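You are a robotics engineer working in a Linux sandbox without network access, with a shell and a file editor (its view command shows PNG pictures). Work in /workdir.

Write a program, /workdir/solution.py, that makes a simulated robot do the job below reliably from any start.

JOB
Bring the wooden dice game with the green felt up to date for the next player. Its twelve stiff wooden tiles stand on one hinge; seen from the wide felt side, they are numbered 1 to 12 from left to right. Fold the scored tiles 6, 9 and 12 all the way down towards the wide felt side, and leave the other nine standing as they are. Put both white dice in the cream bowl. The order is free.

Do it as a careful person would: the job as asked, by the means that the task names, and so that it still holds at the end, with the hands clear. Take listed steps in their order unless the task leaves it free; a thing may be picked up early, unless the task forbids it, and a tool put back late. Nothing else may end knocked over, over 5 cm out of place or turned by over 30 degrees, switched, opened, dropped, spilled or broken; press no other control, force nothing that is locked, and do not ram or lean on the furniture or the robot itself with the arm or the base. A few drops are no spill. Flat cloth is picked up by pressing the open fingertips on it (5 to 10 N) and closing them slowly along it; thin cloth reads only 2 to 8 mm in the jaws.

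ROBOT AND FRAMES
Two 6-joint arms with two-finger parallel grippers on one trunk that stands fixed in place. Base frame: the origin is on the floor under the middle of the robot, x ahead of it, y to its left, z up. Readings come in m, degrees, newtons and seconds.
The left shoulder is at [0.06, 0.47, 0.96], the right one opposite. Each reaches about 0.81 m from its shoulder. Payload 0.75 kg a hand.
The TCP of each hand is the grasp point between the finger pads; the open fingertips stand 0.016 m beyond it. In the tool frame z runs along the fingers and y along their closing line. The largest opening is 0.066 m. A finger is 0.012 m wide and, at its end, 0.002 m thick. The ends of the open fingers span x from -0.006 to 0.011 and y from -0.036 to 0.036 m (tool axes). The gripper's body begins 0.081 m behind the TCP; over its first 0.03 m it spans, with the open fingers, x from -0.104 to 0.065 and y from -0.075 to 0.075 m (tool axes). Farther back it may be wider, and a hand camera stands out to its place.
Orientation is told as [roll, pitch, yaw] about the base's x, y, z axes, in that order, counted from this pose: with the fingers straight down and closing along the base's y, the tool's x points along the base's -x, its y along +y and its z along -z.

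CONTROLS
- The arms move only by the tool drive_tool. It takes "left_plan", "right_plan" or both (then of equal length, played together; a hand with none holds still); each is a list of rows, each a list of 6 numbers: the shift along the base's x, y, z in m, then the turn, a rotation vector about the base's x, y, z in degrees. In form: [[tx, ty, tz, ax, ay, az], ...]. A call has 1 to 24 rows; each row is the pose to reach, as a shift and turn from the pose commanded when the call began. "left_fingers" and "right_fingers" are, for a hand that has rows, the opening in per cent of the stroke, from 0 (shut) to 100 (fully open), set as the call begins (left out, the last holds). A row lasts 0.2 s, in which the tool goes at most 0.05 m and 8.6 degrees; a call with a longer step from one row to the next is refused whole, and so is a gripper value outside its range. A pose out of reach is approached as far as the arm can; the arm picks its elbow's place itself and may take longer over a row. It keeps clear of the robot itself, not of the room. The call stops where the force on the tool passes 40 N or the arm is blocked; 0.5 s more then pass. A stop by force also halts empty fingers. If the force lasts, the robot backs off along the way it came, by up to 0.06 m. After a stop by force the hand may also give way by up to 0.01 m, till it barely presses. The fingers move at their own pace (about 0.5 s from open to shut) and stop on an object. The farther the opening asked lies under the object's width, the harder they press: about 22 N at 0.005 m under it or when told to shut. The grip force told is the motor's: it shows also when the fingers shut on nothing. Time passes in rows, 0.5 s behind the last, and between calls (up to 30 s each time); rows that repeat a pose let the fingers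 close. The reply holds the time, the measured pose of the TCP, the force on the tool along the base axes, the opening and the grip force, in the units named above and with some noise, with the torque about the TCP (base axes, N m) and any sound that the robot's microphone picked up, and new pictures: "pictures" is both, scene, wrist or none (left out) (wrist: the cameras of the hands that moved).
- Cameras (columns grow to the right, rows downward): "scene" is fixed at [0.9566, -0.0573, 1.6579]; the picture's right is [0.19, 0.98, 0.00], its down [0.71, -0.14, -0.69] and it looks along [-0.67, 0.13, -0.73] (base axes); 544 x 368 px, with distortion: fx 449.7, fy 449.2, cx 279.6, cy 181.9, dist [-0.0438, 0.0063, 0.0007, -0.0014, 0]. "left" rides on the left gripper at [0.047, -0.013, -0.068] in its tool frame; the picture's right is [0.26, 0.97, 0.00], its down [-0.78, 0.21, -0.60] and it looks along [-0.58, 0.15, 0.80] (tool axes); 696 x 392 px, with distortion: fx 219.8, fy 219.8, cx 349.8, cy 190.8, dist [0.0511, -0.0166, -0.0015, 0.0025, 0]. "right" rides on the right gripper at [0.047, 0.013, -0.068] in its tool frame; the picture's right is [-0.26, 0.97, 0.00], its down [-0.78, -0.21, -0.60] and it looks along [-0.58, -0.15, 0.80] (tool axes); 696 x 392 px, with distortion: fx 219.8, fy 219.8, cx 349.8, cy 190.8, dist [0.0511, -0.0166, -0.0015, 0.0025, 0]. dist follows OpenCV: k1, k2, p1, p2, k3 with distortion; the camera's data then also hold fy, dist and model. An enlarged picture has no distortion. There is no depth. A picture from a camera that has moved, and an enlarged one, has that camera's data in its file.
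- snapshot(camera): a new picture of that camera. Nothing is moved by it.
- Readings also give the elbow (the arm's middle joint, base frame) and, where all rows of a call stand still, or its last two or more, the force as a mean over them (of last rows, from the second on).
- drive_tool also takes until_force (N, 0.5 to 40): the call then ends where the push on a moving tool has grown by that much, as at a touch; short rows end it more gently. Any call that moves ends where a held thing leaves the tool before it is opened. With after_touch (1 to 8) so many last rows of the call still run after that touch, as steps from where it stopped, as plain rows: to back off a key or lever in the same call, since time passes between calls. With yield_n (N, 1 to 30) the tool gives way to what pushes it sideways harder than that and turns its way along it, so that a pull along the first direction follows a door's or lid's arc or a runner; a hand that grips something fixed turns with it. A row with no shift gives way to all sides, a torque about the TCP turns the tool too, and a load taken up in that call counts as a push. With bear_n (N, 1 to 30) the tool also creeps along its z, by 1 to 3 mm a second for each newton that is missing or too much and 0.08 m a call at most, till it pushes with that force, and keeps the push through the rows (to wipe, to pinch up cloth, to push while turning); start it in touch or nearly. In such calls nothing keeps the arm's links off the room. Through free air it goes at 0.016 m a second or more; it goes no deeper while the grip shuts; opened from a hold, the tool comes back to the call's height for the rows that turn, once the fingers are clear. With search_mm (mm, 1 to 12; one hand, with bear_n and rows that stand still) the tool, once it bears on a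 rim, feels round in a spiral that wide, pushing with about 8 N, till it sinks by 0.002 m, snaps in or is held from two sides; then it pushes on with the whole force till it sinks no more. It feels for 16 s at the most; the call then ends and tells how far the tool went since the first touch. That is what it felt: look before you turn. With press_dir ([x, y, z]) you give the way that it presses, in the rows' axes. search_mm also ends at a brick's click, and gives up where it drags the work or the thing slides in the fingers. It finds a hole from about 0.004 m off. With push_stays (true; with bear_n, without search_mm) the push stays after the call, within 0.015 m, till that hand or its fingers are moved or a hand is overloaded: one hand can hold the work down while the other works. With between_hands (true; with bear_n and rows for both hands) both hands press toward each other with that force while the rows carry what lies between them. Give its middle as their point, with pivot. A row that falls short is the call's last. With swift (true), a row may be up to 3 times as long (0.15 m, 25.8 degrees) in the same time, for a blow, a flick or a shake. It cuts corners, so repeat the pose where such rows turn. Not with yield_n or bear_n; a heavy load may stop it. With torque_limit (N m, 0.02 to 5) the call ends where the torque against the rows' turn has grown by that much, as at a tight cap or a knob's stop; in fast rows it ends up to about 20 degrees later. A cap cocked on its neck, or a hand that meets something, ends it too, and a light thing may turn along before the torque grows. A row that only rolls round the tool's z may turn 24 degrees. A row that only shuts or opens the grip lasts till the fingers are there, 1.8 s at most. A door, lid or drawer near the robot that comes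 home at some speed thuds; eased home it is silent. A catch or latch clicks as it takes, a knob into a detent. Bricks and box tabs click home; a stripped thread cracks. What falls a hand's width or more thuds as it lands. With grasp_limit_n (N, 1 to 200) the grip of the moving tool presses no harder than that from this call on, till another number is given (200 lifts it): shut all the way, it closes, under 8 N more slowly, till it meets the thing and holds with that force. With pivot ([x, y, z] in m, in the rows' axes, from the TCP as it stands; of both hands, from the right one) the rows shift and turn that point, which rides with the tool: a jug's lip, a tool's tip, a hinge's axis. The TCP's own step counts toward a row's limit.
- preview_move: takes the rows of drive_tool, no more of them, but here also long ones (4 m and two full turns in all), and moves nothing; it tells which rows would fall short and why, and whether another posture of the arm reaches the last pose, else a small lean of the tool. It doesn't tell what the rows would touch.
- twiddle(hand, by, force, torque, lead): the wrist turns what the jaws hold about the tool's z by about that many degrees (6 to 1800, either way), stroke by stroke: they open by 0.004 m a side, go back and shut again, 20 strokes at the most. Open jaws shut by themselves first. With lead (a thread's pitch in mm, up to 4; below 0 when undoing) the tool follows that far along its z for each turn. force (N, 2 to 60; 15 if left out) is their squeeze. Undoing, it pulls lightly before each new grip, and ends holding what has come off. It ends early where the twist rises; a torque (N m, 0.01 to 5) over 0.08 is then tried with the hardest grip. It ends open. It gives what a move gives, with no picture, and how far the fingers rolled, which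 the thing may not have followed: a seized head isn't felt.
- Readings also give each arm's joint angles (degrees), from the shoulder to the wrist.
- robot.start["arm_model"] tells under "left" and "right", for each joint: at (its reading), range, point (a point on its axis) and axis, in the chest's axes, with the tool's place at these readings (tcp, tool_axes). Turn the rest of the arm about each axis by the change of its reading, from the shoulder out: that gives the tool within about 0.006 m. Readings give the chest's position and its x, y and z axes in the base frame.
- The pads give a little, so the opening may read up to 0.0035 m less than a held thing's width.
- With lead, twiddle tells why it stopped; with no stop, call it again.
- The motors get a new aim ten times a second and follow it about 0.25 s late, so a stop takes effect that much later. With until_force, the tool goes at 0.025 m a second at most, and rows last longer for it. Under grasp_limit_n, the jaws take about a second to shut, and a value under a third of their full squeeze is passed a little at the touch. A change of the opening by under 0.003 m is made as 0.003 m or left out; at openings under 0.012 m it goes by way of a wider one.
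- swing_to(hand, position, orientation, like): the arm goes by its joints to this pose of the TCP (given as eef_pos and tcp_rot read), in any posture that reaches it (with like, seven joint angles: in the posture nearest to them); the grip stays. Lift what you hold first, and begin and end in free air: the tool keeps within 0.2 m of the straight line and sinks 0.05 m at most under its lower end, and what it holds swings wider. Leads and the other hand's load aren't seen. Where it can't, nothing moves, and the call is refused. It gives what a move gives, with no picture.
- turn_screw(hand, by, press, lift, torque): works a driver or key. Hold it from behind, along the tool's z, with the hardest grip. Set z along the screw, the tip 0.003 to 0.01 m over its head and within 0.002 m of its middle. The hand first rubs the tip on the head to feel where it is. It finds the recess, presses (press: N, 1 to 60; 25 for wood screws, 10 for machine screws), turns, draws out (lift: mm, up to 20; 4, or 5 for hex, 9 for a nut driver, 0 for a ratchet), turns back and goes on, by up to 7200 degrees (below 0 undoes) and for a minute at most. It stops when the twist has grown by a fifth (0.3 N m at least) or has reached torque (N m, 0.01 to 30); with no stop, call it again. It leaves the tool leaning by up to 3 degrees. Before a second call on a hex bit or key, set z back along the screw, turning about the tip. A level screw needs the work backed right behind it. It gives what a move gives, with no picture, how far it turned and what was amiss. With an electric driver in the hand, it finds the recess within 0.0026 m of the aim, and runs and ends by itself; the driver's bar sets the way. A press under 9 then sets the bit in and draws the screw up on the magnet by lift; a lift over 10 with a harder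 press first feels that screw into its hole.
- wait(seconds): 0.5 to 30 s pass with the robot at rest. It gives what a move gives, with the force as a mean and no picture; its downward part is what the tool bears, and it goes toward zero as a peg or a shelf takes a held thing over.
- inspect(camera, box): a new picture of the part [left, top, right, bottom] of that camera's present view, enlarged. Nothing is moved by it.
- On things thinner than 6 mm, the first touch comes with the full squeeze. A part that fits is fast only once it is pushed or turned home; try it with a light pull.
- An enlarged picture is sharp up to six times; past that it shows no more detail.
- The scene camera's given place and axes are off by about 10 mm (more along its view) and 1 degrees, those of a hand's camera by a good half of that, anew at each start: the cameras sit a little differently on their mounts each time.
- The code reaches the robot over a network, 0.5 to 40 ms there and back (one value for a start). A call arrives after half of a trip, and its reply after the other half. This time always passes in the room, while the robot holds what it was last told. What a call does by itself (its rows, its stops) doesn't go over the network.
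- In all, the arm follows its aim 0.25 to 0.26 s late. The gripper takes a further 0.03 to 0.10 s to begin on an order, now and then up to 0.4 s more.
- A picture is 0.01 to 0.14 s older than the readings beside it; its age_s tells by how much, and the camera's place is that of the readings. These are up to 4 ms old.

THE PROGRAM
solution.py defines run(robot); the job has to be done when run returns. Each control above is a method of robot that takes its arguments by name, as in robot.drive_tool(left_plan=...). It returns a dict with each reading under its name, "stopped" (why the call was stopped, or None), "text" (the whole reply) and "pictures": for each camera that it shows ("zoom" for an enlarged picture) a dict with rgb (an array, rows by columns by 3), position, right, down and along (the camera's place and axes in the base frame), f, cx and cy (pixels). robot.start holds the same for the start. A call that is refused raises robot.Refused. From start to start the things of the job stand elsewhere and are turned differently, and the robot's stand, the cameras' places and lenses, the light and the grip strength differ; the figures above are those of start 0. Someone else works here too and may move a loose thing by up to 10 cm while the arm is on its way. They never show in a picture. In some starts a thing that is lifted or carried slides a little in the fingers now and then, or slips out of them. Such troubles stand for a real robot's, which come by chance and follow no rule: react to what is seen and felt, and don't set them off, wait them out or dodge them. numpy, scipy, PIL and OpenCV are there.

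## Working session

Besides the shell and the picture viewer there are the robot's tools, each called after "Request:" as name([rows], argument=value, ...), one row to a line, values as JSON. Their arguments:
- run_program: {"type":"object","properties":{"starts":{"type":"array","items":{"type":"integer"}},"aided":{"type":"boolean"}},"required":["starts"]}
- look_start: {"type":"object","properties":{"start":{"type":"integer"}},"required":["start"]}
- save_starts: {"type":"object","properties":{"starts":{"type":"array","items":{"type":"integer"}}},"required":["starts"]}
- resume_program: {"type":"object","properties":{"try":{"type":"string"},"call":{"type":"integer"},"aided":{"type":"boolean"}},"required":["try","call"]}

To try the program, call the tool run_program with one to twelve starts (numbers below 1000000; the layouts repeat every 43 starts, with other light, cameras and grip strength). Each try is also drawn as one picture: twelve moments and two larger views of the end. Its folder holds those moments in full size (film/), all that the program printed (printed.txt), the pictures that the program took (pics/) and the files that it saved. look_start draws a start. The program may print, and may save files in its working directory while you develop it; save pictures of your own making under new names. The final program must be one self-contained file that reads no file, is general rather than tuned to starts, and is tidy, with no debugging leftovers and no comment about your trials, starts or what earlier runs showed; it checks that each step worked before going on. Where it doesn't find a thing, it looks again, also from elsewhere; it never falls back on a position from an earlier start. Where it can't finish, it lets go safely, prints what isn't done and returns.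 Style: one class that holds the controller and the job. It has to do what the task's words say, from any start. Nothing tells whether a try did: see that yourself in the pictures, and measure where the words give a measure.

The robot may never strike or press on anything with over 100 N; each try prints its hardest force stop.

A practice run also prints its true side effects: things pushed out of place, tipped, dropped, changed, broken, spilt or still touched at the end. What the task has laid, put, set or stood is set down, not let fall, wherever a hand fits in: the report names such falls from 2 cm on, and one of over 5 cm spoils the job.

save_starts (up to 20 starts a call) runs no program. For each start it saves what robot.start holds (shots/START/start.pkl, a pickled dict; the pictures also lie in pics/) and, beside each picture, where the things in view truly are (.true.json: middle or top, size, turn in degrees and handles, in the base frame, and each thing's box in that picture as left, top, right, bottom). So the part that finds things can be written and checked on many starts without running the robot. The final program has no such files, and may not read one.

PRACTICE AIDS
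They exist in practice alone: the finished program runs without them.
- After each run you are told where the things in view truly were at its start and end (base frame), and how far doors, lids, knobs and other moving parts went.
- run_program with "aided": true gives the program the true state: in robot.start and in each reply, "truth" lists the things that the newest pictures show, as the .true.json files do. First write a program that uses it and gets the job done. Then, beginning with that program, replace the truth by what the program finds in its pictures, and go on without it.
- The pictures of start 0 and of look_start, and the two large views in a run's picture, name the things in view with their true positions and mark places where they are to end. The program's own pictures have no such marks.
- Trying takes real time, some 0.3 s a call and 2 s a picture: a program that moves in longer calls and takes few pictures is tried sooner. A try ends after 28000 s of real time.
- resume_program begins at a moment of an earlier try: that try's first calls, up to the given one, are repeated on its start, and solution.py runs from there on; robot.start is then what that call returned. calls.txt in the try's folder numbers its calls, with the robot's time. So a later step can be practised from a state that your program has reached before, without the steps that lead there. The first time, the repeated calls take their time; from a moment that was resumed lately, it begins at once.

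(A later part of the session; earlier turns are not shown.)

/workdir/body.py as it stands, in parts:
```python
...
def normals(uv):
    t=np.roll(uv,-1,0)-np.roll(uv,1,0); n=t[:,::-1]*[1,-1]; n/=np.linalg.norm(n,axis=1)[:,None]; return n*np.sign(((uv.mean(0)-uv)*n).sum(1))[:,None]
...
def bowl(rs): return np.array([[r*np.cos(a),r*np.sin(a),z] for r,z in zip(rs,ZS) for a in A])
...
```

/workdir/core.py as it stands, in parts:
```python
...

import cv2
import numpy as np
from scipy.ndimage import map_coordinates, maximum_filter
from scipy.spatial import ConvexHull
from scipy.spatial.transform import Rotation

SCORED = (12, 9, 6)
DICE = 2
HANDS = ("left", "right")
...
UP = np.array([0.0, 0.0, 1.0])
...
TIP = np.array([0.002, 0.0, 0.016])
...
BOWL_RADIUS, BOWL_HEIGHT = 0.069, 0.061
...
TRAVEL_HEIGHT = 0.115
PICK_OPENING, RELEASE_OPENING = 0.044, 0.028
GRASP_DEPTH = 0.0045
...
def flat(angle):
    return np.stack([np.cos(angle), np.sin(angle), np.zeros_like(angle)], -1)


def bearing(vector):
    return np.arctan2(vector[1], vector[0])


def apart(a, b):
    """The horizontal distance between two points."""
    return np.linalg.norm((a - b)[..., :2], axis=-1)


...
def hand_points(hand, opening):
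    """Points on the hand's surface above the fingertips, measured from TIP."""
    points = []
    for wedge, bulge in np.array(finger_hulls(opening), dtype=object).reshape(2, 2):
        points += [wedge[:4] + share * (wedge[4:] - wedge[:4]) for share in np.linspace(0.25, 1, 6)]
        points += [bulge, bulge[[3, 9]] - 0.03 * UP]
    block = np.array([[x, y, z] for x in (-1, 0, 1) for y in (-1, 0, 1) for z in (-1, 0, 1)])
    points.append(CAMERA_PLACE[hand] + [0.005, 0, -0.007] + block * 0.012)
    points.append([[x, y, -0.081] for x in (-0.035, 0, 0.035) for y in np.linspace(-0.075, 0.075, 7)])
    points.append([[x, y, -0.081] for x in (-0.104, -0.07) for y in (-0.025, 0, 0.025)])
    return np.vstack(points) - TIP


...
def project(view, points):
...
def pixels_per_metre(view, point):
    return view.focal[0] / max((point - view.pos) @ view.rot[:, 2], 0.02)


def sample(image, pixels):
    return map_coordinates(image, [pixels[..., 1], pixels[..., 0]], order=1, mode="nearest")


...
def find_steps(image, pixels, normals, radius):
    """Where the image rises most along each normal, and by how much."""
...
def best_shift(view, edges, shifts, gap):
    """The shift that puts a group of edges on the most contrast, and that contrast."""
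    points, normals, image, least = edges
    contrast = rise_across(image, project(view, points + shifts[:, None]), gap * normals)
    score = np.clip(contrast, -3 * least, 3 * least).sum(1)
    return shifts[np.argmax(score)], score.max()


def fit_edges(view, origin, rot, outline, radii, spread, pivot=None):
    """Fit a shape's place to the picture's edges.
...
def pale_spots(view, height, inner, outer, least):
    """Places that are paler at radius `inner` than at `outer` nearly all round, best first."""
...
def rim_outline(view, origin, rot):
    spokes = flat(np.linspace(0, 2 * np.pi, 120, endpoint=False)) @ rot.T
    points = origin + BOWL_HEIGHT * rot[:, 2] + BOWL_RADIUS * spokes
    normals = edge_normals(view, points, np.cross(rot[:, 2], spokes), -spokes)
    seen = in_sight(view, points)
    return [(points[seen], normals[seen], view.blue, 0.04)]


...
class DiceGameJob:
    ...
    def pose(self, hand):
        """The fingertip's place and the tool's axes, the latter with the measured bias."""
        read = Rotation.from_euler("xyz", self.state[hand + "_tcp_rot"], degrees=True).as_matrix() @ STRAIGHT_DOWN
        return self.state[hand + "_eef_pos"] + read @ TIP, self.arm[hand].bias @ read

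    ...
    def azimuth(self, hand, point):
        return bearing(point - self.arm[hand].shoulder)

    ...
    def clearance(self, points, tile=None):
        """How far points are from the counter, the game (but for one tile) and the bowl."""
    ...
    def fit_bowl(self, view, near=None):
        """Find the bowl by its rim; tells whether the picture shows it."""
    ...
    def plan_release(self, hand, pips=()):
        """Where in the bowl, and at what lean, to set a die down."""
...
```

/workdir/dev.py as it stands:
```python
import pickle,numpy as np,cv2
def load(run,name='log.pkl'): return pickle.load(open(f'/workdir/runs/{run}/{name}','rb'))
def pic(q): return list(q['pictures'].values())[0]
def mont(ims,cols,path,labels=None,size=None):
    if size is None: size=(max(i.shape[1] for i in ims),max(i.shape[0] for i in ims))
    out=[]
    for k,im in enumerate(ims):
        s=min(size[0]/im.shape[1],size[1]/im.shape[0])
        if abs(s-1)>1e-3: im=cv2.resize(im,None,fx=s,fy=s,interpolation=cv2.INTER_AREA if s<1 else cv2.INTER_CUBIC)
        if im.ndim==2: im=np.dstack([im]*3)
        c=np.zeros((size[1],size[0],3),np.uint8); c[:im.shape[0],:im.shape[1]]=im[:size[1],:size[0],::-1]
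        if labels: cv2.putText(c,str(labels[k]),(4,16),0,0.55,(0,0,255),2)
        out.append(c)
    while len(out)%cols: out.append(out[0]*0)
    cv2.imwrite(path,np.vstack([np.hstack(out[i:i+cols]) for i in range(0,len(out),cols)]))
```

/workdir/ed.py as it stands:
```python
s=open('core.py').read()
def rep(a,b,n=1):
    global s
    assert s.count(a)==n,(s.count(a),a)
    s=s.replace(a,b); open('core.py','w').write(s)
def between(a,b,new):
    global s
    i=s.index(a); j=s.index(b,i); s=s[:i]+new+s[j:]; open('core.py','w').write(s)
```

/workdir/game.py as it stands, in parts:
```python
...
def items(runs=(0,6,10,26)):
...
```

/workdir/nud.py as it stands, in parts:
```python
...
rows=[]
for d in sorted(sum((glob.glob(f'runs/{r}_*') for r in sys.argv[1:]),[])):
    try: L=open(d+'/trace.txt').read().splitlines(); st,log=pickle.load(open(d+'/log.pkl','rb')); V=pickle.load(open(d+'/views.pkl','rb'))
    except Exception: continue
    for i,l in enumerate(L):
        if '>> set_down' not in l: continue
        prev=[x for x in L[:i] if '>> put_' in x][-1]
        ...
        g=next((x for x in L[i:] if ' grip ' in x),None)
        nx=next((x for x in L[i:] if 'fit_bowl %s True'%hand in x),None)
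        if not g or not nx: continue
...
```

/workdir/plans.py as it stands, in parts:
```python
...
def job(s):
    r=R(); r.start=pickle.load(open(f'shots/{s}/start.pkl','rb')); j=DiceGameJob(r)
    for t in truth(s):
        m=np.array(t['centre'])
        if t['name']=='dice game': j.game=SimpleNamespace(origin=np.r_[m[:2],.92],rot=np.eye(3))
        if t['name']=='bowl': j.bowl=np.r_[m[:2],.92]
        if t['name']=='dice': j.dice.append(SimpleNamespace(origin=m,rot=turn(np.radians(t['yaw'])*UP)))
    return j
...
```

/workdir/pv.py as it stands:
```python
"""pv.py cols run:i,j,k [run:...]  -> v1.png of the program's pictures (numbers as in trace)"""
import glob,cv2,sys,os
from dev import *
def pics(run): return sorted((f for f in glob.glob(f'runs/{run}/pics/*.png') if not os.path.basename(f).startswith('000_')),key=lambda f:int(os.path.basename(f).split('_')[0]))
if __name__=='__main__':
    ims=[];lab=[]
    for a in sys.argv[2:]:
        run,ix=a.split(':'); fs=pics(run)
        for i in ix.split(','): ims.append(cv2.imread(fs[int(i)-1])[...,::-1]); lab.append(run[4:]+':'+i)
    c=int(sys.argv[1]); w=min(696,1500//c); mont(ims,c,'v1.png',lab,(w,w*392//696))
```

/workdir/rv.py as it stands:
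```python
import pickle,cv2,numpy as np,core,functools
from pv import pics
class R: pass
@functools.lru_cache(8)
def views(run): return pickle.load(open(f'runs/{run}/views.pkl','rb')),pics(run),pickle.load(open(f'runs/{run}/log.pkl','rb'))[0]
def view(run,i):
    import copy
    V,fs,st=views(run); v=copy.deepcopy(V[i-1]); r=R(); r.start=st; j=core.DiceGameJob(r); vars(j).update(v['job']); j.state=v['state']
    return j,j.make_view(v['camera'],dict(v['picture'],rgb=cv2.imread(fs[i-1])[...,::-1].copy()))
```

```bash
cd /workdir && cat > nud2.py <<'EOF'
"""the near rim in the tool frame at the deepest poses"""
import glob,pickle,re,sys,numpy as np
from core import *
import matplotlib; matplotlib.use('Agg'); import matplotlib.pyplot as plt
fig,ax=plt.subplots(1,3,figsize=(16,7))
for d in sorted(sum((glob.glob(f'runs/{r}_*') for r in sys.argv[1:]),[])):
    try: L=open(d+'/trace.txt').read().splitlines(); st,log=pickle.load(open(d+'/log.pkl','rb')); V=pickle.load(open(d+'/views.pkl','rb'))
    except Exception: continue
    for i,l in enumerate(L):
        if '>> set_down' not in l: continue
        prev=[x for x in L[:i] if '>> put_' in x][-1]
        if 'bowl' not in prev: continue
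        hand=l.split()[3]; c0,p0=map(int,l.split()[0].split('/'))
        g=next((x for x in L[i:] if ' grip ' in x),None)
        nx=next((x for x in L[i:] if 'fit_bowl %s True'%hand in x),None)
        if not g or not nx: continue
        c1=int(g.split('/')[0])
        b0=np.array(eval([x for x in L[:i] if 'fit_bowl %s True'%hand in x][-1].split('True ')[1])); b1=np.array(eval(nx.split('True ')[1]))
        j=DiceGameJob.__new__(DiceGameJob); j.__dict__.update(V[p0]['job'])
        nudge=-(b1-b0)@flat(j.azimuth(hand,b0))*1000
        j.state=log[c1-1][2]; tip,rot=j.pose(hand)
        rim=b0+BOWL_HEIGHT*UP+0.068*flat(np.linspace(0,2*np.pi,720)); loc=((rim-tip)@rot+TIP)*1000
        sel=(loc[:,0]>0)&(np.abs(loc[:,1])<45); loc=loc[sel]
        if loc[:,0].min()>45 and nudge<3: continue
        col='r' if nudge>6 else 'orange' if nudge>3 else 'g'
        ax[0].plot(loc[:,1],loc[:,0],col,lw=1); ax[1].plot(loc[:,1],loc[:,2],col,lw=1); ax[2].plot(loc[:,0],loc[:,2],col,lw=1)
        if nudge>3: print(d,hand,round(nudge),[np.round(loc[np.argmin(np.abs(loc[:,1]-y))]).astype(int).tolist() for y in (-40,-25,0,25,40)])
p=(hand_points('left',RELEASE_OPENING)+TIP)*1000
ax[0].plot(p[:,1],p[:,0],'k.'); ax[1].plot(p[:,1],p[:,2],'k.'); ax[2].plot(p[:,0],p[:,2],'k.')
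for a,t,xl,yl in zip(ax,('x over y','z over y','z over x'),((-60,60),(-60,60),(-25,75)),((-25,75),(-100,20),(-100,20))): a.set_title(t); a.set_xlim(xl); a.set_ylim(yl); a.set_aspect('equal'); a.grid()
plt.tight_layout(); plt.savefig('v2.png',dpi=90)
EOF
./py nud2.py 016 017 018 019 020 021 022
```

```text
Traceback (most recent call last):
  File "/workdir/nud2.py", line 4, in <module>
    import matplotlib; matplotlib.use('Agg'); import matplotlib.pyplot as plt
    ^^^^^^^^^^^^^^^^^
ModuleNotFoundError: No module named 'matplotlib'
```

```bash
cd /workdir && python3 - <<'EOF'
s=open('nud2.py').read()
s=s.replace("import matplotlib; matplotlib.use('Agg'); import matplotlib.pyplot as plt\nfig,ax=plt.subplots(1,3,figsize=(16,7))","""import cv2
IM=np.full((620,1500,3),255,np.uint8); K=4.0
ORG=[(250,420),(750,120),(1130,120)]
def P(k,a,b): return np.c_[ORG[k][0]+K*a,ORG[k][1]-K*b].round().astype(np.int32)
for k in range(3):
    for t in range(-100,101,10):
        if -60<=t<=60 and k<2 or k==2 and -20<=t<=80: cv2.polylines(IM,[P(k,np.array([t,t]),np.array([-100,100]))],False,(200,200,200) if t else (100,100,100))
        cv2.polylines(IM,[P(k,np.array([-60,60] if k<2 else [-20,80]),np.array([t,t]))],False,(200,200,200) if t else (100,100,100))""")
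s=s.replace("col='r' if nudge>6 else 'orange' if nudge>3 else 'g'","col=(0,0,255) if nudge>6 else (0,160,255) if nudge>3 else (0,150,0)")
s=s.replace("ax[0].plot(loc[:,1],loc[:,0],col,lw=1); ax[1].plot(loc[:,1],loc[:,2],col,lw=1); ax[2].plot(loc[:,0],loc[:,2],col,lw=1)","loc=loc[np.argsort(loc[:,1])]; [cv2.polylines(IM,[P(k,loc[:,a],loc[:,b])],False,col,1,cv2.LINE_AA) for k,(a,b) in enumerate(((1,0),(1,2),(0,2)))]")
s=s[:s.index("ax[0].plot(p")]+"""for k,(a,b) in enumerate(((1,0),(1,2),(0,2))):
    for q in P(k,p[:,a],p[:,b]): cv2.circle(IM,tuple(map(int,q)),2,(0,0,0),-1)
cv2.imwrite('v2.png',IM)
"""
open('nud2.py','w').write(s)
EOF
./py nud2.py 016 017 018 019 020 021 022
```

```text
runs/016_start2 left 16 [[25, -40, -57], [30, -25, -62], [33, 0, -65], [30, 25, -61], [23, 40, -55]]
runs/017_start13 left 3 [[23, -40, -33], [30, -25, -36], [35, 0, -39], [31, 25, -37], [23, 40, -33]]
runs/017_start5 left 4 [[35, -40, -55], [42, -25, -60], [46, 0, -63], [42, 25, -60], [36, 40, -56]]
runs/018_start15 left 7 [[26, -40, -34], [35, -25, -42], [40, 0, -51], [36, 25, -55], [29, 40, -54]]
runs/019_start13 left 3 [[37, -40, -52], [44, -25, -56], [48, 0, -59], [45, 25, -56], [38, 40, -52]]
runs/019_start2 left 13 [[23, -40, -56], [29, -25, -62], [32, 0, -65], [29, 25, -62], [23, 40, -56]]
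runs/022_start104 left 12 [[24, -40, -30], [34, -25, -39], [38, 0, -49], [34, 25, -53], [27, 40, -53]]
runs/022_start88 left 14 [[25, -40, -57], [31, -25, -62], [34, 0, -65], [30, 25, -62], [24, 40, -55]]
runs/022_start88 left 13 [[23, -40, -58], [29, -25, -64], [33, 0, -67], [29, 25, -64], [23, 40, -58]]
runs/022_start99 left 5 [[24, -40, -29], [31, -25, -33], [36, 0, -35], [32, 25, -34], [25, 40, -30]]
```

View /workdir/v2.png

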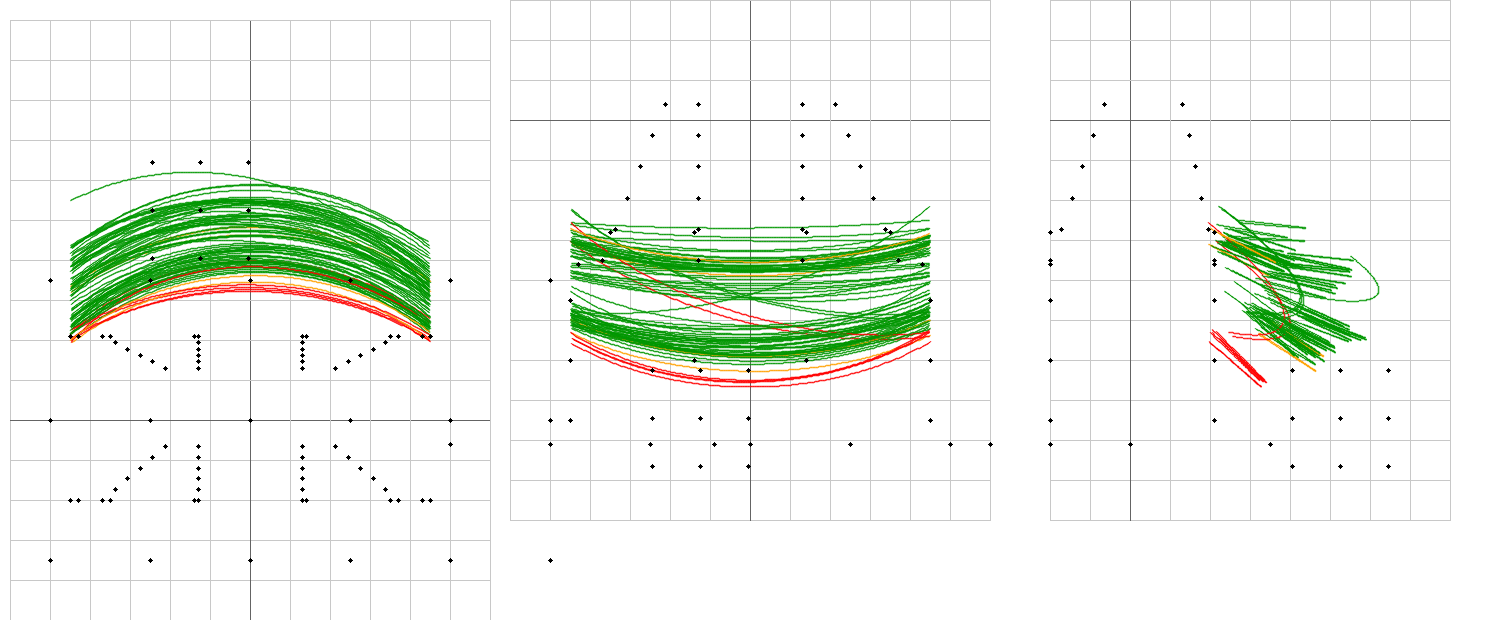

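```bash
cd /workdir && cat > plans4.py <<'EOF'
import core,sys
from plans import *
hp=core.hand_points
def variant(x):
    def f(hand,opening):
        p=hp(hand,opening)
        if x is None: return p
        return np.vstack([p,np.array([[x,s*(opening/2+0.031),z] for s in (-1,1) for z in (-0.053,-0.06,-0.068)])-TIP])
    return f
def desc(j,h,p):
    az=j.azimuth(h,j.bowl); die=p.path[-1]-GRASP_DEPTH*p.rot[:,2]
    true=j.clearance(p.path[:,None]+variant(0.028)(h,core.RELEASE_OPENING)@p.rot.T).min()
    return '%s c%2.0f t%2.0f w%3.0f r%3.0f f%2.0f g%2.0f'%(h[0],p.cost,np.degrees(np.arccos(-p.rot[2,2])),np.degrees(np.angle(np.exp(1j*(bearing(-p.rot[:,0])-az)))),(die-j.bowl)@flat(az)*1000,(die[2]-j.bowl[2]-.015)*1000,true*1000),die
for s in (2,20,18,13,15,22,5,3,23):
    for x,op in ((None,.028),(0.025,.024),(0.028,.024),(0.028,.022)):
        core.hand_points=variant(x); core.RELEASE_OPENING=op
        j=job(s); h=min(HANDS,key=lambda h:apart(j.bowl,j.arm[h].shoulder))
        a,die=desc(j,h,j.plan_release(h)); die[2]=.943
        pips=[die+[dx,dy,0] for dx,dy in ((0,0),(.004,.004),(-.004,-.004),(.004,-.004),(-.004,.004))]
        b,_=desc(j,h,j.plan_release(h,pips))
        print(s,'%.3f'%apart(j.bowl,j.arm[h].shoulder),x,op,'|',a,'|',b)
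EOF
./py plans4.py
```

```text
2 0.702 None 0.028 | r c13 t42 w  0 r  8 f12 g 2 | r c21 t36 w  0 r -6 f16 g 2
2 0.702 0.025 0.024 | r c15 t42 w  0 r  8 f16 g 2 | r c21 t36 w  0 r -8 f22 g 4
2 0.702 0.028 0.024 | r c12 t45 w  0 r  8 f16 g 3 | r c21 t36 w  0 r -8 f22 g 4
2 0.702 0.028 0.022 | r c13 t45 w  0 r  8 f16 g 3 | r c20 t36 w  0 r -8 f16 g 1
20 0.687 None 0.028 | l c 9 t36 w -0 r  8 f16 g 7 | l c17 t33 w  0 r -8 f16 g 2
20 0.687 0.025 0.024 | l c 9 t36 w -0 r  8 f16 g 7 | l c12 t33 w  0 r -8 f16 g 3
20 0.687 0.028 0.024 | l c 9 t36 w -0 r  8 f16 g 7 | l c12 t33 w  0 r -8 f16 g 3
20 0.687 0.028 0.022 | l c 9 t36 w -0 r  6 f16 g 6 | l c11 t33 w  0 r -8 f16 g 3
18 0.666 None 0.028 | r c 6 t33 w -0 r  8 f12 g 6 | r c 8 t27 w -0 r -8 f16 g 6
18 0.666 0.025 0.024 | r c 5 t30 w -0 r  6 f12 g 8 | r c 7 t27 w -0 r -8 f16 g 7
18 0.666 0.028 0.024 | r c 5 t30 w -0 r  6 f12 g 8 | r c 7 t27 w -0 r -8 f16 g 7
18 0.666 0.028 0.022 | r c 5 t30 w -0 r  6 f12 g 8 | r c 7 t27 w -0 r -8 f16 g 8
13 0.677 None 0.028 | l c 7 t33 w -0 r  8 f12 g 6 | l c10 t27 w  0 r-16 f16 g 4
13 0.677 0.025 0.024 | l c 7 t33 w -0 r  8 f12 g 7 | l c 9 t30 w -0 r -8 f16 g 5
13 0.677 0.028 0.024 | l c 7 t33 w -0 r  8 f12 g 7 | l c 9 t30 w -0 r -8 f16 g 5
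13 0.677 0.028 0.022 | l c 7 t33 w -0 r  6 f12 g 6 | l c 9 t30 w -0 r -8 f16 g 6
15 0.670 None 0.028 | l c 6 t33 w  0 r  8 f12 g 6 | l c 9 t27 w  0 r-16 f16 g 4
15 0.670 0.025 0.024 | l c 6 t33 w  0 r  8 f12 g 7 | l c 8 t30 w  0 r -8 f16 g 5
15 0.670 0.028 0.024 | l c 6 t33 w  0 r  8 f12 g 7 | l c 8 t30 w  0 r -8 f16 g 5
15 0.670 0.028 0.022 | l c 6 t33 w  0 r  8 f12 g 7 | l c 8 t30 w  0 r -8 f16 g 6
22 0.671 None 0.028 | l c 6 t33 w  0 r  8 f12 g 6 | l c 9 t27 w  0 r-16 f16 g 4
22 0.671 0.025 0.024 | l c 6 t33 w  0 r  8 f12 g 7 | l c 8 t30 w -0 r -8 f16 g 5
22 0.671 0.028 0.024 | l c 6 t33 w  0 r  8 f12 g 7 | l c 8 t30 w -0 r -8 f16 g 5
22 0.671 0.028 0.022 | l c 6 t33 w  0 r  8 f12 g 7 | l c 8 t30 w -0 r -8 f16 g 6
5 0.602 None 0.028 | l c 1 t21 w  0 r  8 f 5 g10 | l c 3 t15 w  0 r-16 f12 g 8
5 0.602 0.025 0.024 | l c 1 t18 w  0 r -8 f 5 g 8 | l c 5 t24 w  0 r 32 f12 g11
5 0.602 0.028 0.024 | l c 1 t18 w  0 r -8 f 5 g 8 | l c 5 t24 w  0 r 32 f12 g11
5 0.602 0.028 0.022 | l c 1 t18 w  0 r -8 f 5 g 9 | l c 5 t24 w  0 r 32 f12 g11
3 0.644 None 0.028 | r c 4 t24 w  0 r  6 f 8 g 8 | r c 5 t21 w  0 r-16 f16 g 8
3 0.644 0.025 0.024 | r c 3 t27 w  0 r  6 f 8 g 7 | r c 5 t21 w  0 r-16 f16 g 8
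3 0.644 0.028 0.024 | r c 3 t27 w  0 r  6 f 8 g 7 | r c 5 t21 w  0 r-16 f16 g 8
3 0.644 0.028 0.022 | r c 3 t27 w  0 r  6 f 8 g 7 | r c 5 t21 w  0 r-16 f16 g 8
23 0.658 None 0.028 | l c 5 t33 w  0 r  8 f12 g 6 | l c 7 t24 w  0 r-16 f16 g 6
23 0.658 0.025 0.024 | l c 5 t30 w  0 r  6 f12 g 8 | l c 7 t24 w  0 r-16 f16 g 6
23 0.658 0.028 0.024 | l c 5 t30 w  0 r  6 f12 g 8 | l c 7 t24 w  0 r-16 f16 g 6
23 0.658 0.028 0.022 | l c 5 t30 w  0 r  6 f12 g 8 | l c 6 t24 w  0 r-16 f16 g 6
```

```bash
cd /workdir && cat > /tmp/e.py <<'EOF'
from ed import *
rep("PICK_OPENING, RELEASE_OPENING = 0.044, 0.028","PICK_OPENING, RELEASE_OPENING = 0.044, 0.024")
rep('''    block = np.array([[x, y, z] for x in (-1, 0, 1) for y in (-1, 0, 1) for z in (-1, 0, 1)])
''','''    points.append([[0.027, side * (opening / 2 + 0.031), z] for side in (-1, 1) for z in (-0.053, -0.06, -0.068)])
    block = np.array([[x, y, z] for x in (-1, 0, 1) for y in (-1, 0, 1) for z in (-1, 0, 1)])
''')
rep("max(fall - 0.016, 0) / 0.001 \\","(fall > 0.016) * (fall - 0.012) / 0.001 \\")
rep('''"""Points on the hand's surface above the fingertips, measured from TIP."""''','''"""Points on the fingers above their tips, on their roots, the camera and the body, measured from TIP."""''')
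EOF
./py /tmp/e.py; awk 'length>120' core.py; grep -n "fit_bowl\|>> \|rim_ou" runs/022_start113/trace.txt | head -50 | cut -c1-130; grep -n -B12 "!!" runs/022_start104/trace.txt runs/022_start99/trace.txt | grep -v steer| cut -c1-150
```

```text
5:4/2 >> find_game
23:8/4 >> find_bowl
24:9/5     rim_ou fit([0.5977, 0.1125, 0.9099] yaw 0 skew [0.5, 0.6, 0.0] n 91 sh 0.76)
25:9/5     rim_ou fit([0.5227, 0.0408, 0.9105] yaw -0 skew [0.1, 0.1, -0.0] n 26 sh 0.22)
26:9/5     rim_ou fit([0.5242, 0.0422, 0.9163] yaw 0 skew [-0.1, 0.0, -0.0] n 25 sh 0.21)
27:9/5     rim_ou fit([0.4828, 0.0898, 0.9159] yaw -0 skew [-0.1, -0.3, -0.0] n 32 sh 0.27)
28:9/5     rim_ou fit([0.5266, 0.0424, 0.9222] yaw -0 skew [-0.1, -0.0, -0.0] n 26 sh 0.22)
29:9/5     rim_ou fit([0.5227, 0.0408, 0.9105] yaw -0 skew [0.1, 0.1, -0.0] n 26 sh 0.22)
30:9/5 fit_bowl scene False None
34:12/6     rim_ou fit([0.681, -0.2624, 0.9328] yaw 0 skew [-0.3, 0.0, -0.0] n 44 sh 0.37)
35:12/6     rim_ou fit([0.5143, -0.2156, 0.9357] yaw -0 skew [0.2, -0.1, 0.0] n 22 sh 0.25)
36:12/6     rim_ou fit([0.7053, -0.2536, 0.9353] yaw 0 skew [0.1, -0.2, 0.0] n 39 sh 0.33)
37:12/6 fit_bowl right False None
41:15/7     rim_ou fit([0.731, -0.0592, 0.9208] yaw 0 skew [0.1, 1.1, -0.0] n 61 sh 0.51)
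42:15/7     rim_ou fit([0.5998, 0.1332, 0.9105] yaw -0 skew [0.2, -0.2, 0.0] n 40 sh 0.93)
43:15/7     rim_ou fit([0.7218, -0.0944, 0.9221] yaw -0 skew [0.2, 0.8, 0.0] n 52 sh 0.43)
44:15/7     rim_ou fit([0.3712, -0.02, 0.9167] yaw -0 skew [0.1, 0.1, 0.0] n 17 sh 0.31)
45:15/7     rim_ou fit([0.4962, -0.1477, 0.9232] yaw -0 skew [-0.1, -0.0, -0.0] n 21 sh 0.21)
46:15/7     rim_ou fit([0.5317, -0.3675, 0.9353] yaw -0 skew [-0.9, -0.1, -0.0] n 13 sh 0.19)
47:15/7 fit_bowl right False None
51:19/8 fit_bowl right False None
55:22/9     rim_ou fit([0.6179, -0.6719, 0.9217] yaw -0 skew [0.0, 0.2, -0.0] n 22 sh 0.47)
56:22/9     rim_ou fit([0.7265, -0.3703, 0.9341] yaw 0 skew [-0.2, 0.4, -0.0] n 23 sh 0.36)
57:22/9     rim_ou fit([0.7329, -0.3706, 0.9282] yaw 0 skew [-0.4, 0.1, -0.0] n 23 sh 0.35)
58:22/9     rim_ou fit([0.4755, -0.7649, 0.9102] yaw 0 skew [-0.1, 0.3, 0.0] n 23 sh 0.29)
59:22/9 fit_bowl right False None
63:25/10     rim_ou fit([0.5344, -0.3132, 0.9105] yaw 0 skew [0.1, 0.5, 0.0] n 20 sh 0.48)
64:25/10     rim_ou fit([0.5302, -0.0005, 0.9093] yaw 0 skew [-0.2, 0.8, 0.0] n 35 sh 0.29)
65:25/10     rim_ou fit([0.1922, 0.1583, 0.923] yaw -0 skew [0.8, 0.1, 0.0] n 10 sh 0.27)
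66:25/10     rim_ou fit([0.4821, -0.301, 0.9164] yaw 0 skew [0.0, -0.2, -0.0] n 15 sh 0.25)
67:25/10 fit_bowl right False None
72:30/11     rim_ou fit([0.2042, -0.7722, 0.9103] yaw 0 skew [-0.1, 0.0, -0.0] n 10 sh 0.15)
73:30/11     rim_ou fit([0.4639, -0.6351, 0.9164] yaw -0 skew [0.0, -0.0, -0.0] n 23 sh 0.41)
74:30/11     rim_ou fit([0.2358, -0.7432, 0.922] yaw -0 skew [0.1, 0.2, -0.0] n 16 sh 0.16)
75:30/11 fit_bowl right False None
79:34/12     rim_ou fit([0.5862, 0.1251, 0.9228] yaw -0 skew [-3.0, 0.3, 0.0] n 99 sh 0.92)
80:34/12 fit_bowl left True [0.5862, 0.1251, 0.9228]
84:37/13     rim_ou fit([0.5911, 0.1259, 0.9243] yaw 0 skew [-0.7, -0.0, 0.0] n 102 sh 0.93)
85:37/13 fit_bowl left True [0.5911, 0.1259, 0.9243]
88:37/13 >> find_dice [0.5911, 0.1259, 0.9243]
89:37/13 >> park left
92:39/13 >> park right
99:42/15 >> pick left fit([0.3213, 0.0255, 0.9301] yaw 15 skew [0.0, -0.0, 0.0] n 65 sh 0.90)
124:60/21 >> put_in_bowl left
129:64/22     rim_ou fit([0.5915, 0.1251, 0.9247] yaw -0 skew [0.2, -0.5, -0.0] n 75 sh 0.87)
130:64/22 fit_bowl left True [0.5915, 0.1251, 0.9247]
137:69/24     rim_ou fit([0.5915, 0.1249, 0.9236] yaw 0 skew [-0.2, -0.0, -0.0] n 63 sh 0.91)
138:69/24 fit_bowl left True [0.5915, 0.1249, 0.9236]
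141:70/24 >> set_down left [0.5947, 0.1161, 0.9425]
153:80/25     rim_ou fit([0.5917, 0.1255, 0.9242] yaw 0 skew [0.1, -0.2, 0.0] n 106 sh 0.96)
runs/022_start104/trace.txt-51-23/10 fit_die right [0.398, 0.036, 0.9304] True
runs/022_start104/trace.txt-52-24/11     die_ou fit([0.4104, 0.0582, 0.9305] yaw 0 skew [-0.0, 0.0, 0.0] n 13 sh 0.18)
runs/022_start104/trace.txt-53-24/11 fit_die right [0.426, 0.07, 0.9304] False
runs/022_start104/trace.txt-54-24/11 cheapest plan(right cost 1.9 gap 0.0 tilt 20 head 55 end [0.4024, 0.0377, 0.9249])
runs/022_start104/trace.txt-55-25/11 grip right 0.044 0.0441
runs/022_start104/trace.txt-57-26/11 move right [0.3789, 0.0042, 1.0374] err [1.5, -1.6, -0.3] el 47 F [-14.0, -22.0, -11.0]
runs/022_start104/trace.txt-60-28/11 move right [0.3955, 0.0279, 0.9578] err [-1.2, 0.9, -1.2] el 50 F [-13.0, -22.0, -6.0]
runs/022_start104/trace.txt-61-31/13     die_ou fit([0.4051, 0.0225, 0.931] yaw 1 skew [-0.0, -0.1, 0.0] n 26 sh 0.36)
runs/022_start104/trace.txt-62-31/13 fit_die right [0.4015, 0.0364, 0.9291] False
runs/022_start104/trace.txt:63:31/13 !! pick RuntimeError('the die is not where it was seen')
--
runs/022_start99/trace.txt-183-102/36 move left [0.3005, 0.0611, 1.0377] err [-0.1, -1.8, -1.8] el 57 F [-3.0, 6.0, -9.0]
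runs/022_start99/trace.txt-184-102/36 grip left 0.066 0.0659
runs/022_start99/trace.txt-185-105/38     die_ou fit([0.3, 0.0698, 0.9307] yaw 77 skew [1.1, -0.2, 0.0] n 68 sh 0.94)
runs/022_start99/trace.txt-186-105/38 fit_die left [0.302, 0.072, 0.9307] True
runs/022_start99/trace.txt-187-105/38 cheapest plan(left cost 0.6 gap 0.0 tilt 0 head -103 end [0.3, 0.0698, 0.9262])
runs/022_start99/trace.txt-188-106/38 grip left 0.044 0.0438
runs/022_start99/trace.txt-190-107/38 move left [0.3, 0.0698, 1.0377] err [0.2, 0.6, -0.7] el 57 F [6.0, -10.0, -1.0]
runs/022_start99/trace.txt-192-108/38 move left [0.3, 0.0698, 0.9612] err [-0.9, 1.6, 0.6] el 74 F [12.0, -18.0, 3.0]
runs/022_start99/trace.txt-193-111/40     die_ou fit([0.291, 0.0748, 0.9307] yaw 56 skew [0.0, 0.0, 0.0] n 0 sh 0.00)
runs/022_start99/trace.txt-194-111/40 fit_die left [0.3, 0.0698, 0.9307] False
runs/022_start99/trace.txt:195:111/40 !! pick RuntimeError('the die is not where it was seen')
```

```bash
cd /workdir && cat > /tmp/a.py <<'EOF'
import rv,cv2,numpy as np
from core import *
from dev import mont
ims=[]
for run in ('022_start88','022_start113'):
    j,v=rv.view(run,5)
    sp=pale_spots(v, j.counter + BOWL_HEIGHT, BOWL_RADIUS - 0.015, BOWL_RADIUS + 0.015, 0.02)
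    print(run,np.round(sp[:8],3).tolist())
    ims+= [v.rgb,np.repeat((v.blue*255).astype(np.uint8)[...,None],3,2)]
mont(ims,2,'v1.png',['88','88 blue','113','113 blue'],(544,368))
EOF
./py /tmp/a.py
```

```text
022_start88 [[0.532, 0.45, 0.983], [0.53, 0.42, 0.983], [0.608, -0.016, 0.983], [0.264, 0.536, 0.983], [0.568, 0.454, 0.983], [0.552, 0.448, 0.983], [0.526, 0.396, 0.983], [0.532, 0.464, 0.983]]
022_start113 [[0.59, 0.112, 0.983], [0.518, 0.042, 0.983], [0.522, 0.024, 0.983], [0.488, 0.098, 0.983], [0.52, 0.066, 0.983], [0.494, 0.048, 0.983], [0.496, 0.078, 0.983], [0.498, 0.066, 0.983]]
```

View /workdir/v1.png

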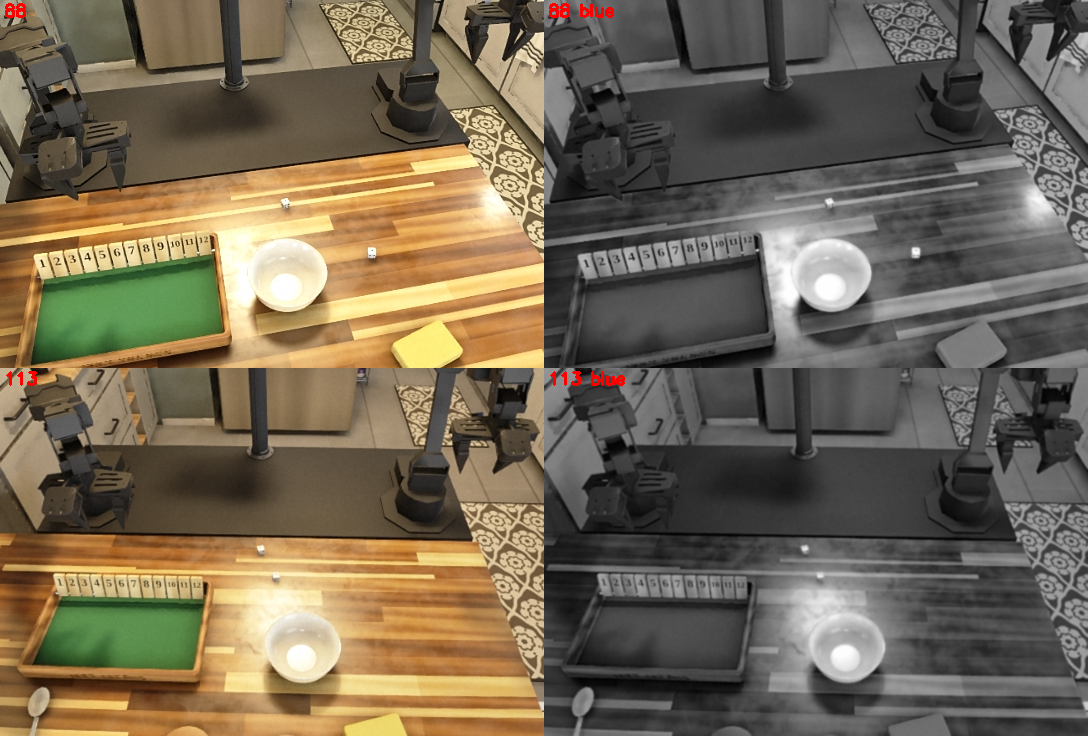

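```bash
cd /workdir && cat > bw.py <<'EOF'
"""collect the hand pictures in which the bowl was fitted -> bw.pkl"""
import glob,re,sys,pickle,numpy as np
out=[]
for d in sorted(sum((glob.glob(f'runs/{r}_*') for r in sys.argv[1:]),[])):
    L=open(d+'/trace.txt').read().splitlines()
    for i,l in enumerate(L):
        m=re.match(r'(\d+)/(\d+) fit_bowl (\w+) (\w+) (.*)',l)
        if not m: continue
        k=i-1; fits=[]
        while 'rim_ou' in L[k]: fits.insert(0,L[k]); k-=1
        if not fits: continue
        sh=[(float(f.split('sh ')[1][:4]),int(f.split(' n ')[1].split()[0])) for f in fits]
        out.append((d[5:],int(m[2]),m[3],m[4]=='True',sh,m[5]))
pickle.dump(out,open('bw.pkl','wb'))
H=[o for o in out if o[2]!='scene']
print(len(H),np.percentile([o[4][-1][0] for o in H if o[3]],[0,2,5,10,25,50]))
for o in H:
    if max(o[4])[0]<0.82 and max(o[4])[0]>0.5: print(o[:4],max(o[4]))
S=[o for o in out if o[2]=='scene']; print('scene',sorted(max(o[4])[0] for o in S))
EOF
./py bw.py 017 018 019 020 021 022
```

```text
299 [0.71   0.7772 0.84   0.87   0.92   0.99  ]
('017_start14', 32, 'left', True) (0.81, 43)
('019_start13', 25, 'right', False) (0.71, 17)
('019_start2', 17, 'left', True) (0.71, 64)
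('020_start46', 49, 'right', True) (0.78, 61)
('021_start62', 26, 'right', True) (0.78, 76)
('021_start62', 28, 'right', True) (0.76, 64)
('022_start104', 26, 'left', False) (0.55, 35)
('022_start104', 29, 'left', True) (0.8, 45)
('022_start88', 21, 'left', True) (0.72, 59)
('022_start88', 34, 'left', False) (0.68, 53)
('022_start88', 37, 'left', True) (0.72, 57)
('022_start89', 32, 'right', True) (0.76, 54)
('022_start99', 19, 'left', True) (0.77, 64)
('022_start99', 30, 'right', True) (0.81, 61)
scene [0.55, 0.55, 0.69, 0.76, 0.83, 0.83, 0.85, 0.87, 0.87, 0.88, 0.89, 0.9, 0.91, 0.93, 0.93, 0.94, 0.94, 0.95, 0.96, 0.96, 0.96, 0.96, 0.96, 0.96, 0.97, 0.97, 0.97, 0.97, 0.97, 0.97, 0.97, 0.98, 0.98, 0.98, 0.99, 1.0, 1.0, 1.0, 1.0, 1.0, 1.0]
```

```bash
cd /workdir && cat > ob2.py <<'EOF'
"""rim fit with its good (green) and bad (red) edge points"""
import sys,rv,cv2,numpy as np,core
from core import *
from dev import mont
ims=[];lab=[]
for a in sys.argv[1:]:
    run,i=a.split(':'); j,v=rv.view(run,int(i)); F=[]; fe=core.fit_edges
    core.fit_edges=lambda *a,**k:(F.append((fe(*a,**k),a[4])),F[-1][0])[1]
    ok=j.fit_bowl(v,j.bowl); core.fit_edges=fe; f,radii=max(F,key=lambda f:f[0].share)
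    im=cv2.resize(v.rgb,None,fx=2,fy=2,interpolation=cv2.INTER_CUBIC)
    for pts,n,img,least in rim_outline(v,*f.seen):
        px=project(v,pts); off,rise=find_steps(img,px,n,radii[-1])
        for p,o,r in zip(px,off,rise): cv2.circle(im,tuple((2*p+.5).round().astype(int).tolist()),2,(0,255,0) if r>least and abs(o)<radii[-1]/2 else (255,0,0) if r<=least else (0,0,255),-1)
    ims.append(im[:480,260:1120]); lab.append('%s %.2f'%(a[4:],f.share))
mont(ims,3,'v1.png',lab,(500,279))
EOF
./py ob2.py 019_start2:17 020_start46:49 021_start62:26 021_start62:28 022_start104:26 022_start104:29 022_start88:21 022_start88:34 022_start89:32 022_start99:19 022_start99:30 017_start14:32
```

```text
(no output)
```

View /workdir/v1.png

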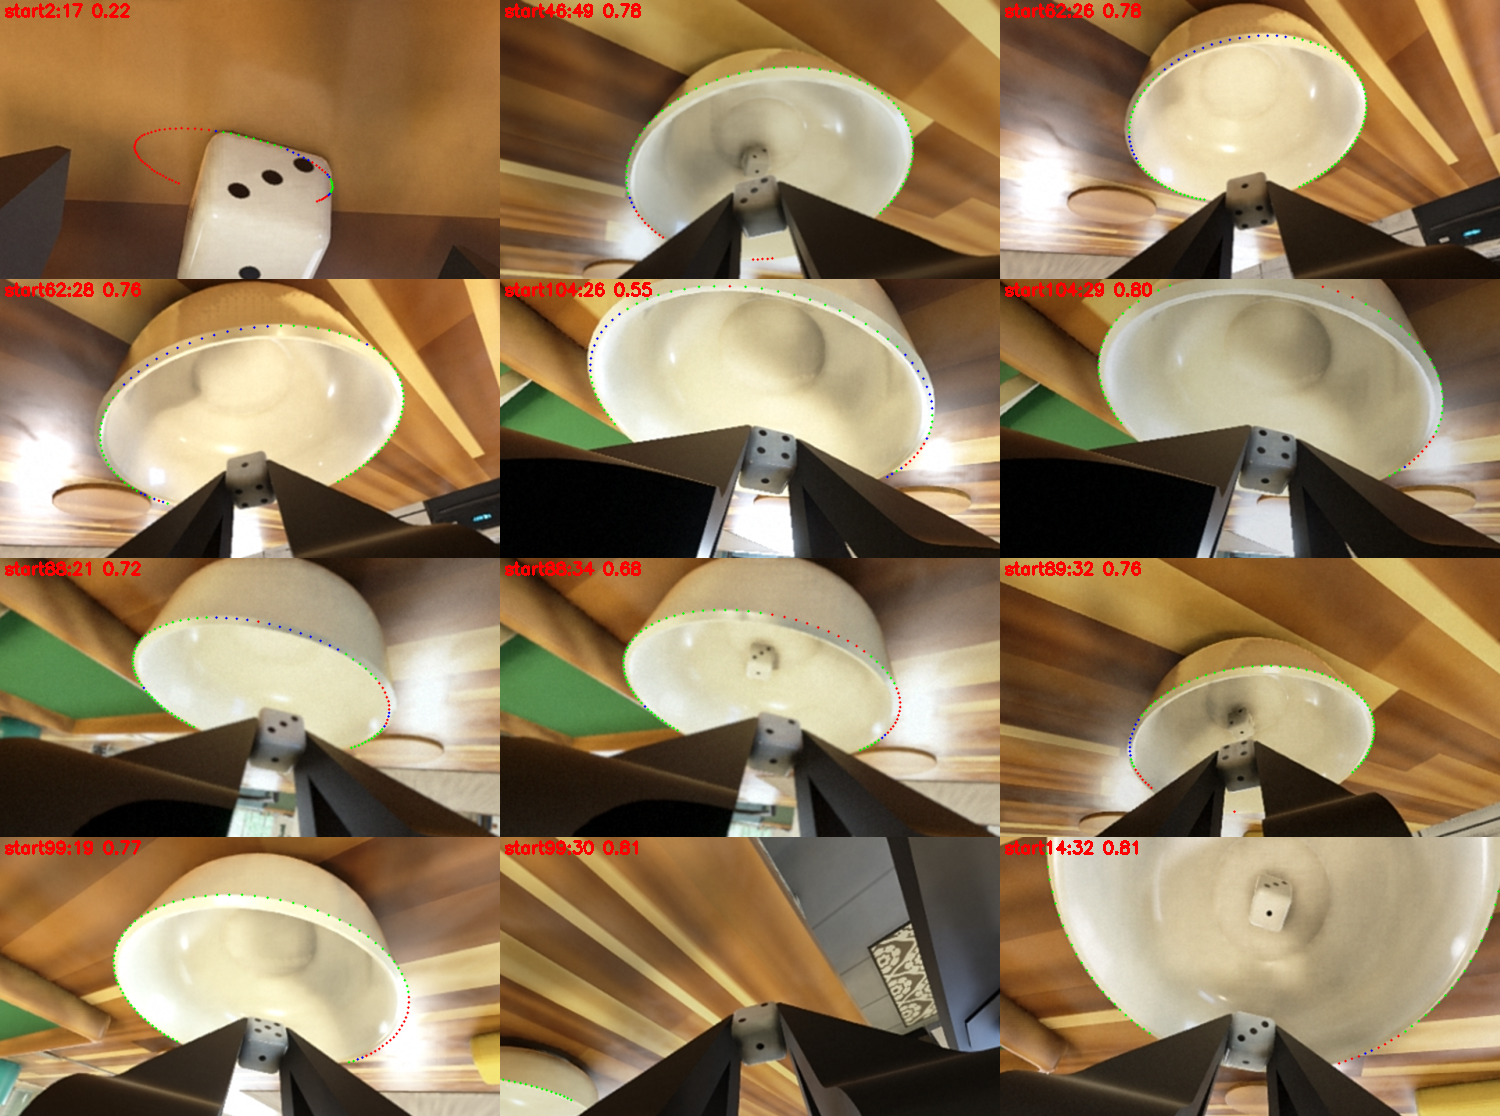

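```bash
cd /workdir && nproc && cat > bw2.py <<'EOF'
import pickle,sys,rv,core,numpy as np
from core import *
from multiprocessing import Pool
ro=core.rim_outline
def glare(level):
    def rim_outline(view, origin, rot):
        (points,normals,image,least),=ro(view,origin,rot)
        ok=sample(image,project(view,points)-3*normals)<level if len(points) else np.zeros(0,bool)
        return [(points[ok],normals[ok],image,least)]
    return rim_outline
def one(o):
    run,i,cam,ok,sh,res=o
    if run.startswith('019'): return None
    j,v=rv.view(run,i)
    if cam=='scene' or j.bowl is None or not ok and max(sh)[0]<0.5: return None
    g=j.bowl*[1,1,0]+j.counter*UP; scale=pixels_per_metre(v,g+BOWL_HEIGHT*UP)/1000
    span = np.arange(-0.03, 0.031, 0.003); shifts = np.stack(np.meshgrid(span, span, span[6:-6:2]), -1).reshape(-1, 3)
    R={}
    for name,out,start in (('old',ro,None),('glare',glare(0.7),None),('glare6',glare(0.6),None),('direct',glare(0.7),j.bowl)):
        try:
            s=start if start is not None else g+best_shift(v,out(v,g,np.eye(3))[0],shifts,max(1.5,2*scale))[0]
            f=fit_edges(v,s,np.eye(3),out,[max(3,int(scale*mm)) for mm in (7,5,3,2,1.5)],[0.02,0.02,0.005,1e-6,0.025,0.025,1e-6])
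            R[name]=(f.share,f.count,f.origin)
        except Exception as e: R[name]=(0,0,np.zeros(3))
    return run,i,j.bowl,np.array(eval(res)),R
if __name__=='__main__':
    with Pool(4) as p: out=[r for r in p.map(one,pickle.load(open('bw.pkl','rb')),8) if r]
    pickle.dump(out,open('bw2.pkl','wb'))
    near=[r for r in out if apart(r[2],r[3])<0.012]
    print(len(out),len(near))
    for n in near[0][4]: print(n,np.percentile([r[4][n][0] for r in near],[0,1,2,5,10,25,50]).round(2),'count',np.percentile([r[4][n][1] for r in near],[0,1,5]),'dev',np.percentile([np.linalg.norm(r[4][n][2]-r[3])*1000 for r in near],[50,90,99,100]).round(1))
    for r in near:
        if min(x[0] for x in r[4].values())<0.78: print(r[0],r[1],' '.join('%s %.2f/%d %s'%(n,x[0],x[1],np.round((x[2]-r[2])*1000).astype(int)) for n,x in r[4].items()))
EOF
time ./py bw2.py
```

```text
2
265 230
old [0.43 0.72 0.76 0.83 0.86 0.91 0.98] count [ 9.   41.58 53.45] dev [ 0.   0.1  6.6 37.7]
glare [0.36 0.79 0.83 0.88 0.9  0.95 0.99] count [ 9.   37.03 51.45] dev [ 0.1  0.1 23.8 37.7]
glare6 [0.44 0.62 0.85 0.89 0.93 0.97 0.99] count [ 9.   29.29 49.  ] dev [ 0.1  0.1 26.4 37.7]
direct [0.   0.79 0.83 0.87 0.9  0.95 0.99] count [ 0.   43.58 52.45] dev [ 0.1  0.1  2.7 13.8]
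018_start15 6 old 0.89/101 [ 2 11 -2] glare 0.98/101 [ 2 11 -2] glare6 0.98/100 [ 2 11 -2] direct 0.47/49 [ 0 -2  2]
021_start62 28 old 0.76/64 [ 1 -1  0] glare 0.81/65 [ 1 -1  0] glare6 0.90/65 [2 0 1] direct 0.81/65 [ 1 -1  0]
022_start104 26 old 0.43/26 [0 6 9] glare 0.95/42 [ 0 -1  0] glare6 0.98/41 [ 0 -1  0] direct 0.95/42 [ 0 -1  0]
022_start88 21 old 0.72/59 [ 1 -4 -1] glare 0.49/35 [-12  24  16] glare6 0.48/30 [-6 14  5] direct 0.84/62 [ 1 -1  0]
022_start88 34 old 0.53/41 [-3  6  6] glare 0.81/52 [ 1 -1 -1] glare6 0.44/29 [-10  24  14] direct 0.81/52 [ 1 -1 -1]
022_start88 37 old 0.72/57 [ 1 -1  0] glare 0.36/24 [-12  26  14] glare6 0.55/28 [-11  25  14] direct 0.86/54 [ 1 -1  0]
022_start89 32 old 0.76/54 [ 0  1 -1] glare 1.00/59 [0 0 0] glare6 0.85/52 [ 1  2 -2] direct 1.00/59 [0 0 0]
022_start98 29 old 1.00/9 [-28 -25  -6] glare 1.00/9 [-28 -25  -6] glare6 1.00/9 [-28 -25  -6] direct 0.00/0 [0 0 0]
022_start99 19 old 0.77/64 [ 0 -1  1] glare 0.97/61 [ 0 -1  1] glare6 0.98/47 [0 0 1] direct 0.97/61 [ 0 -1  1]
real	0m23.956s
user	0m46.009s
sys	0m1.190s
```

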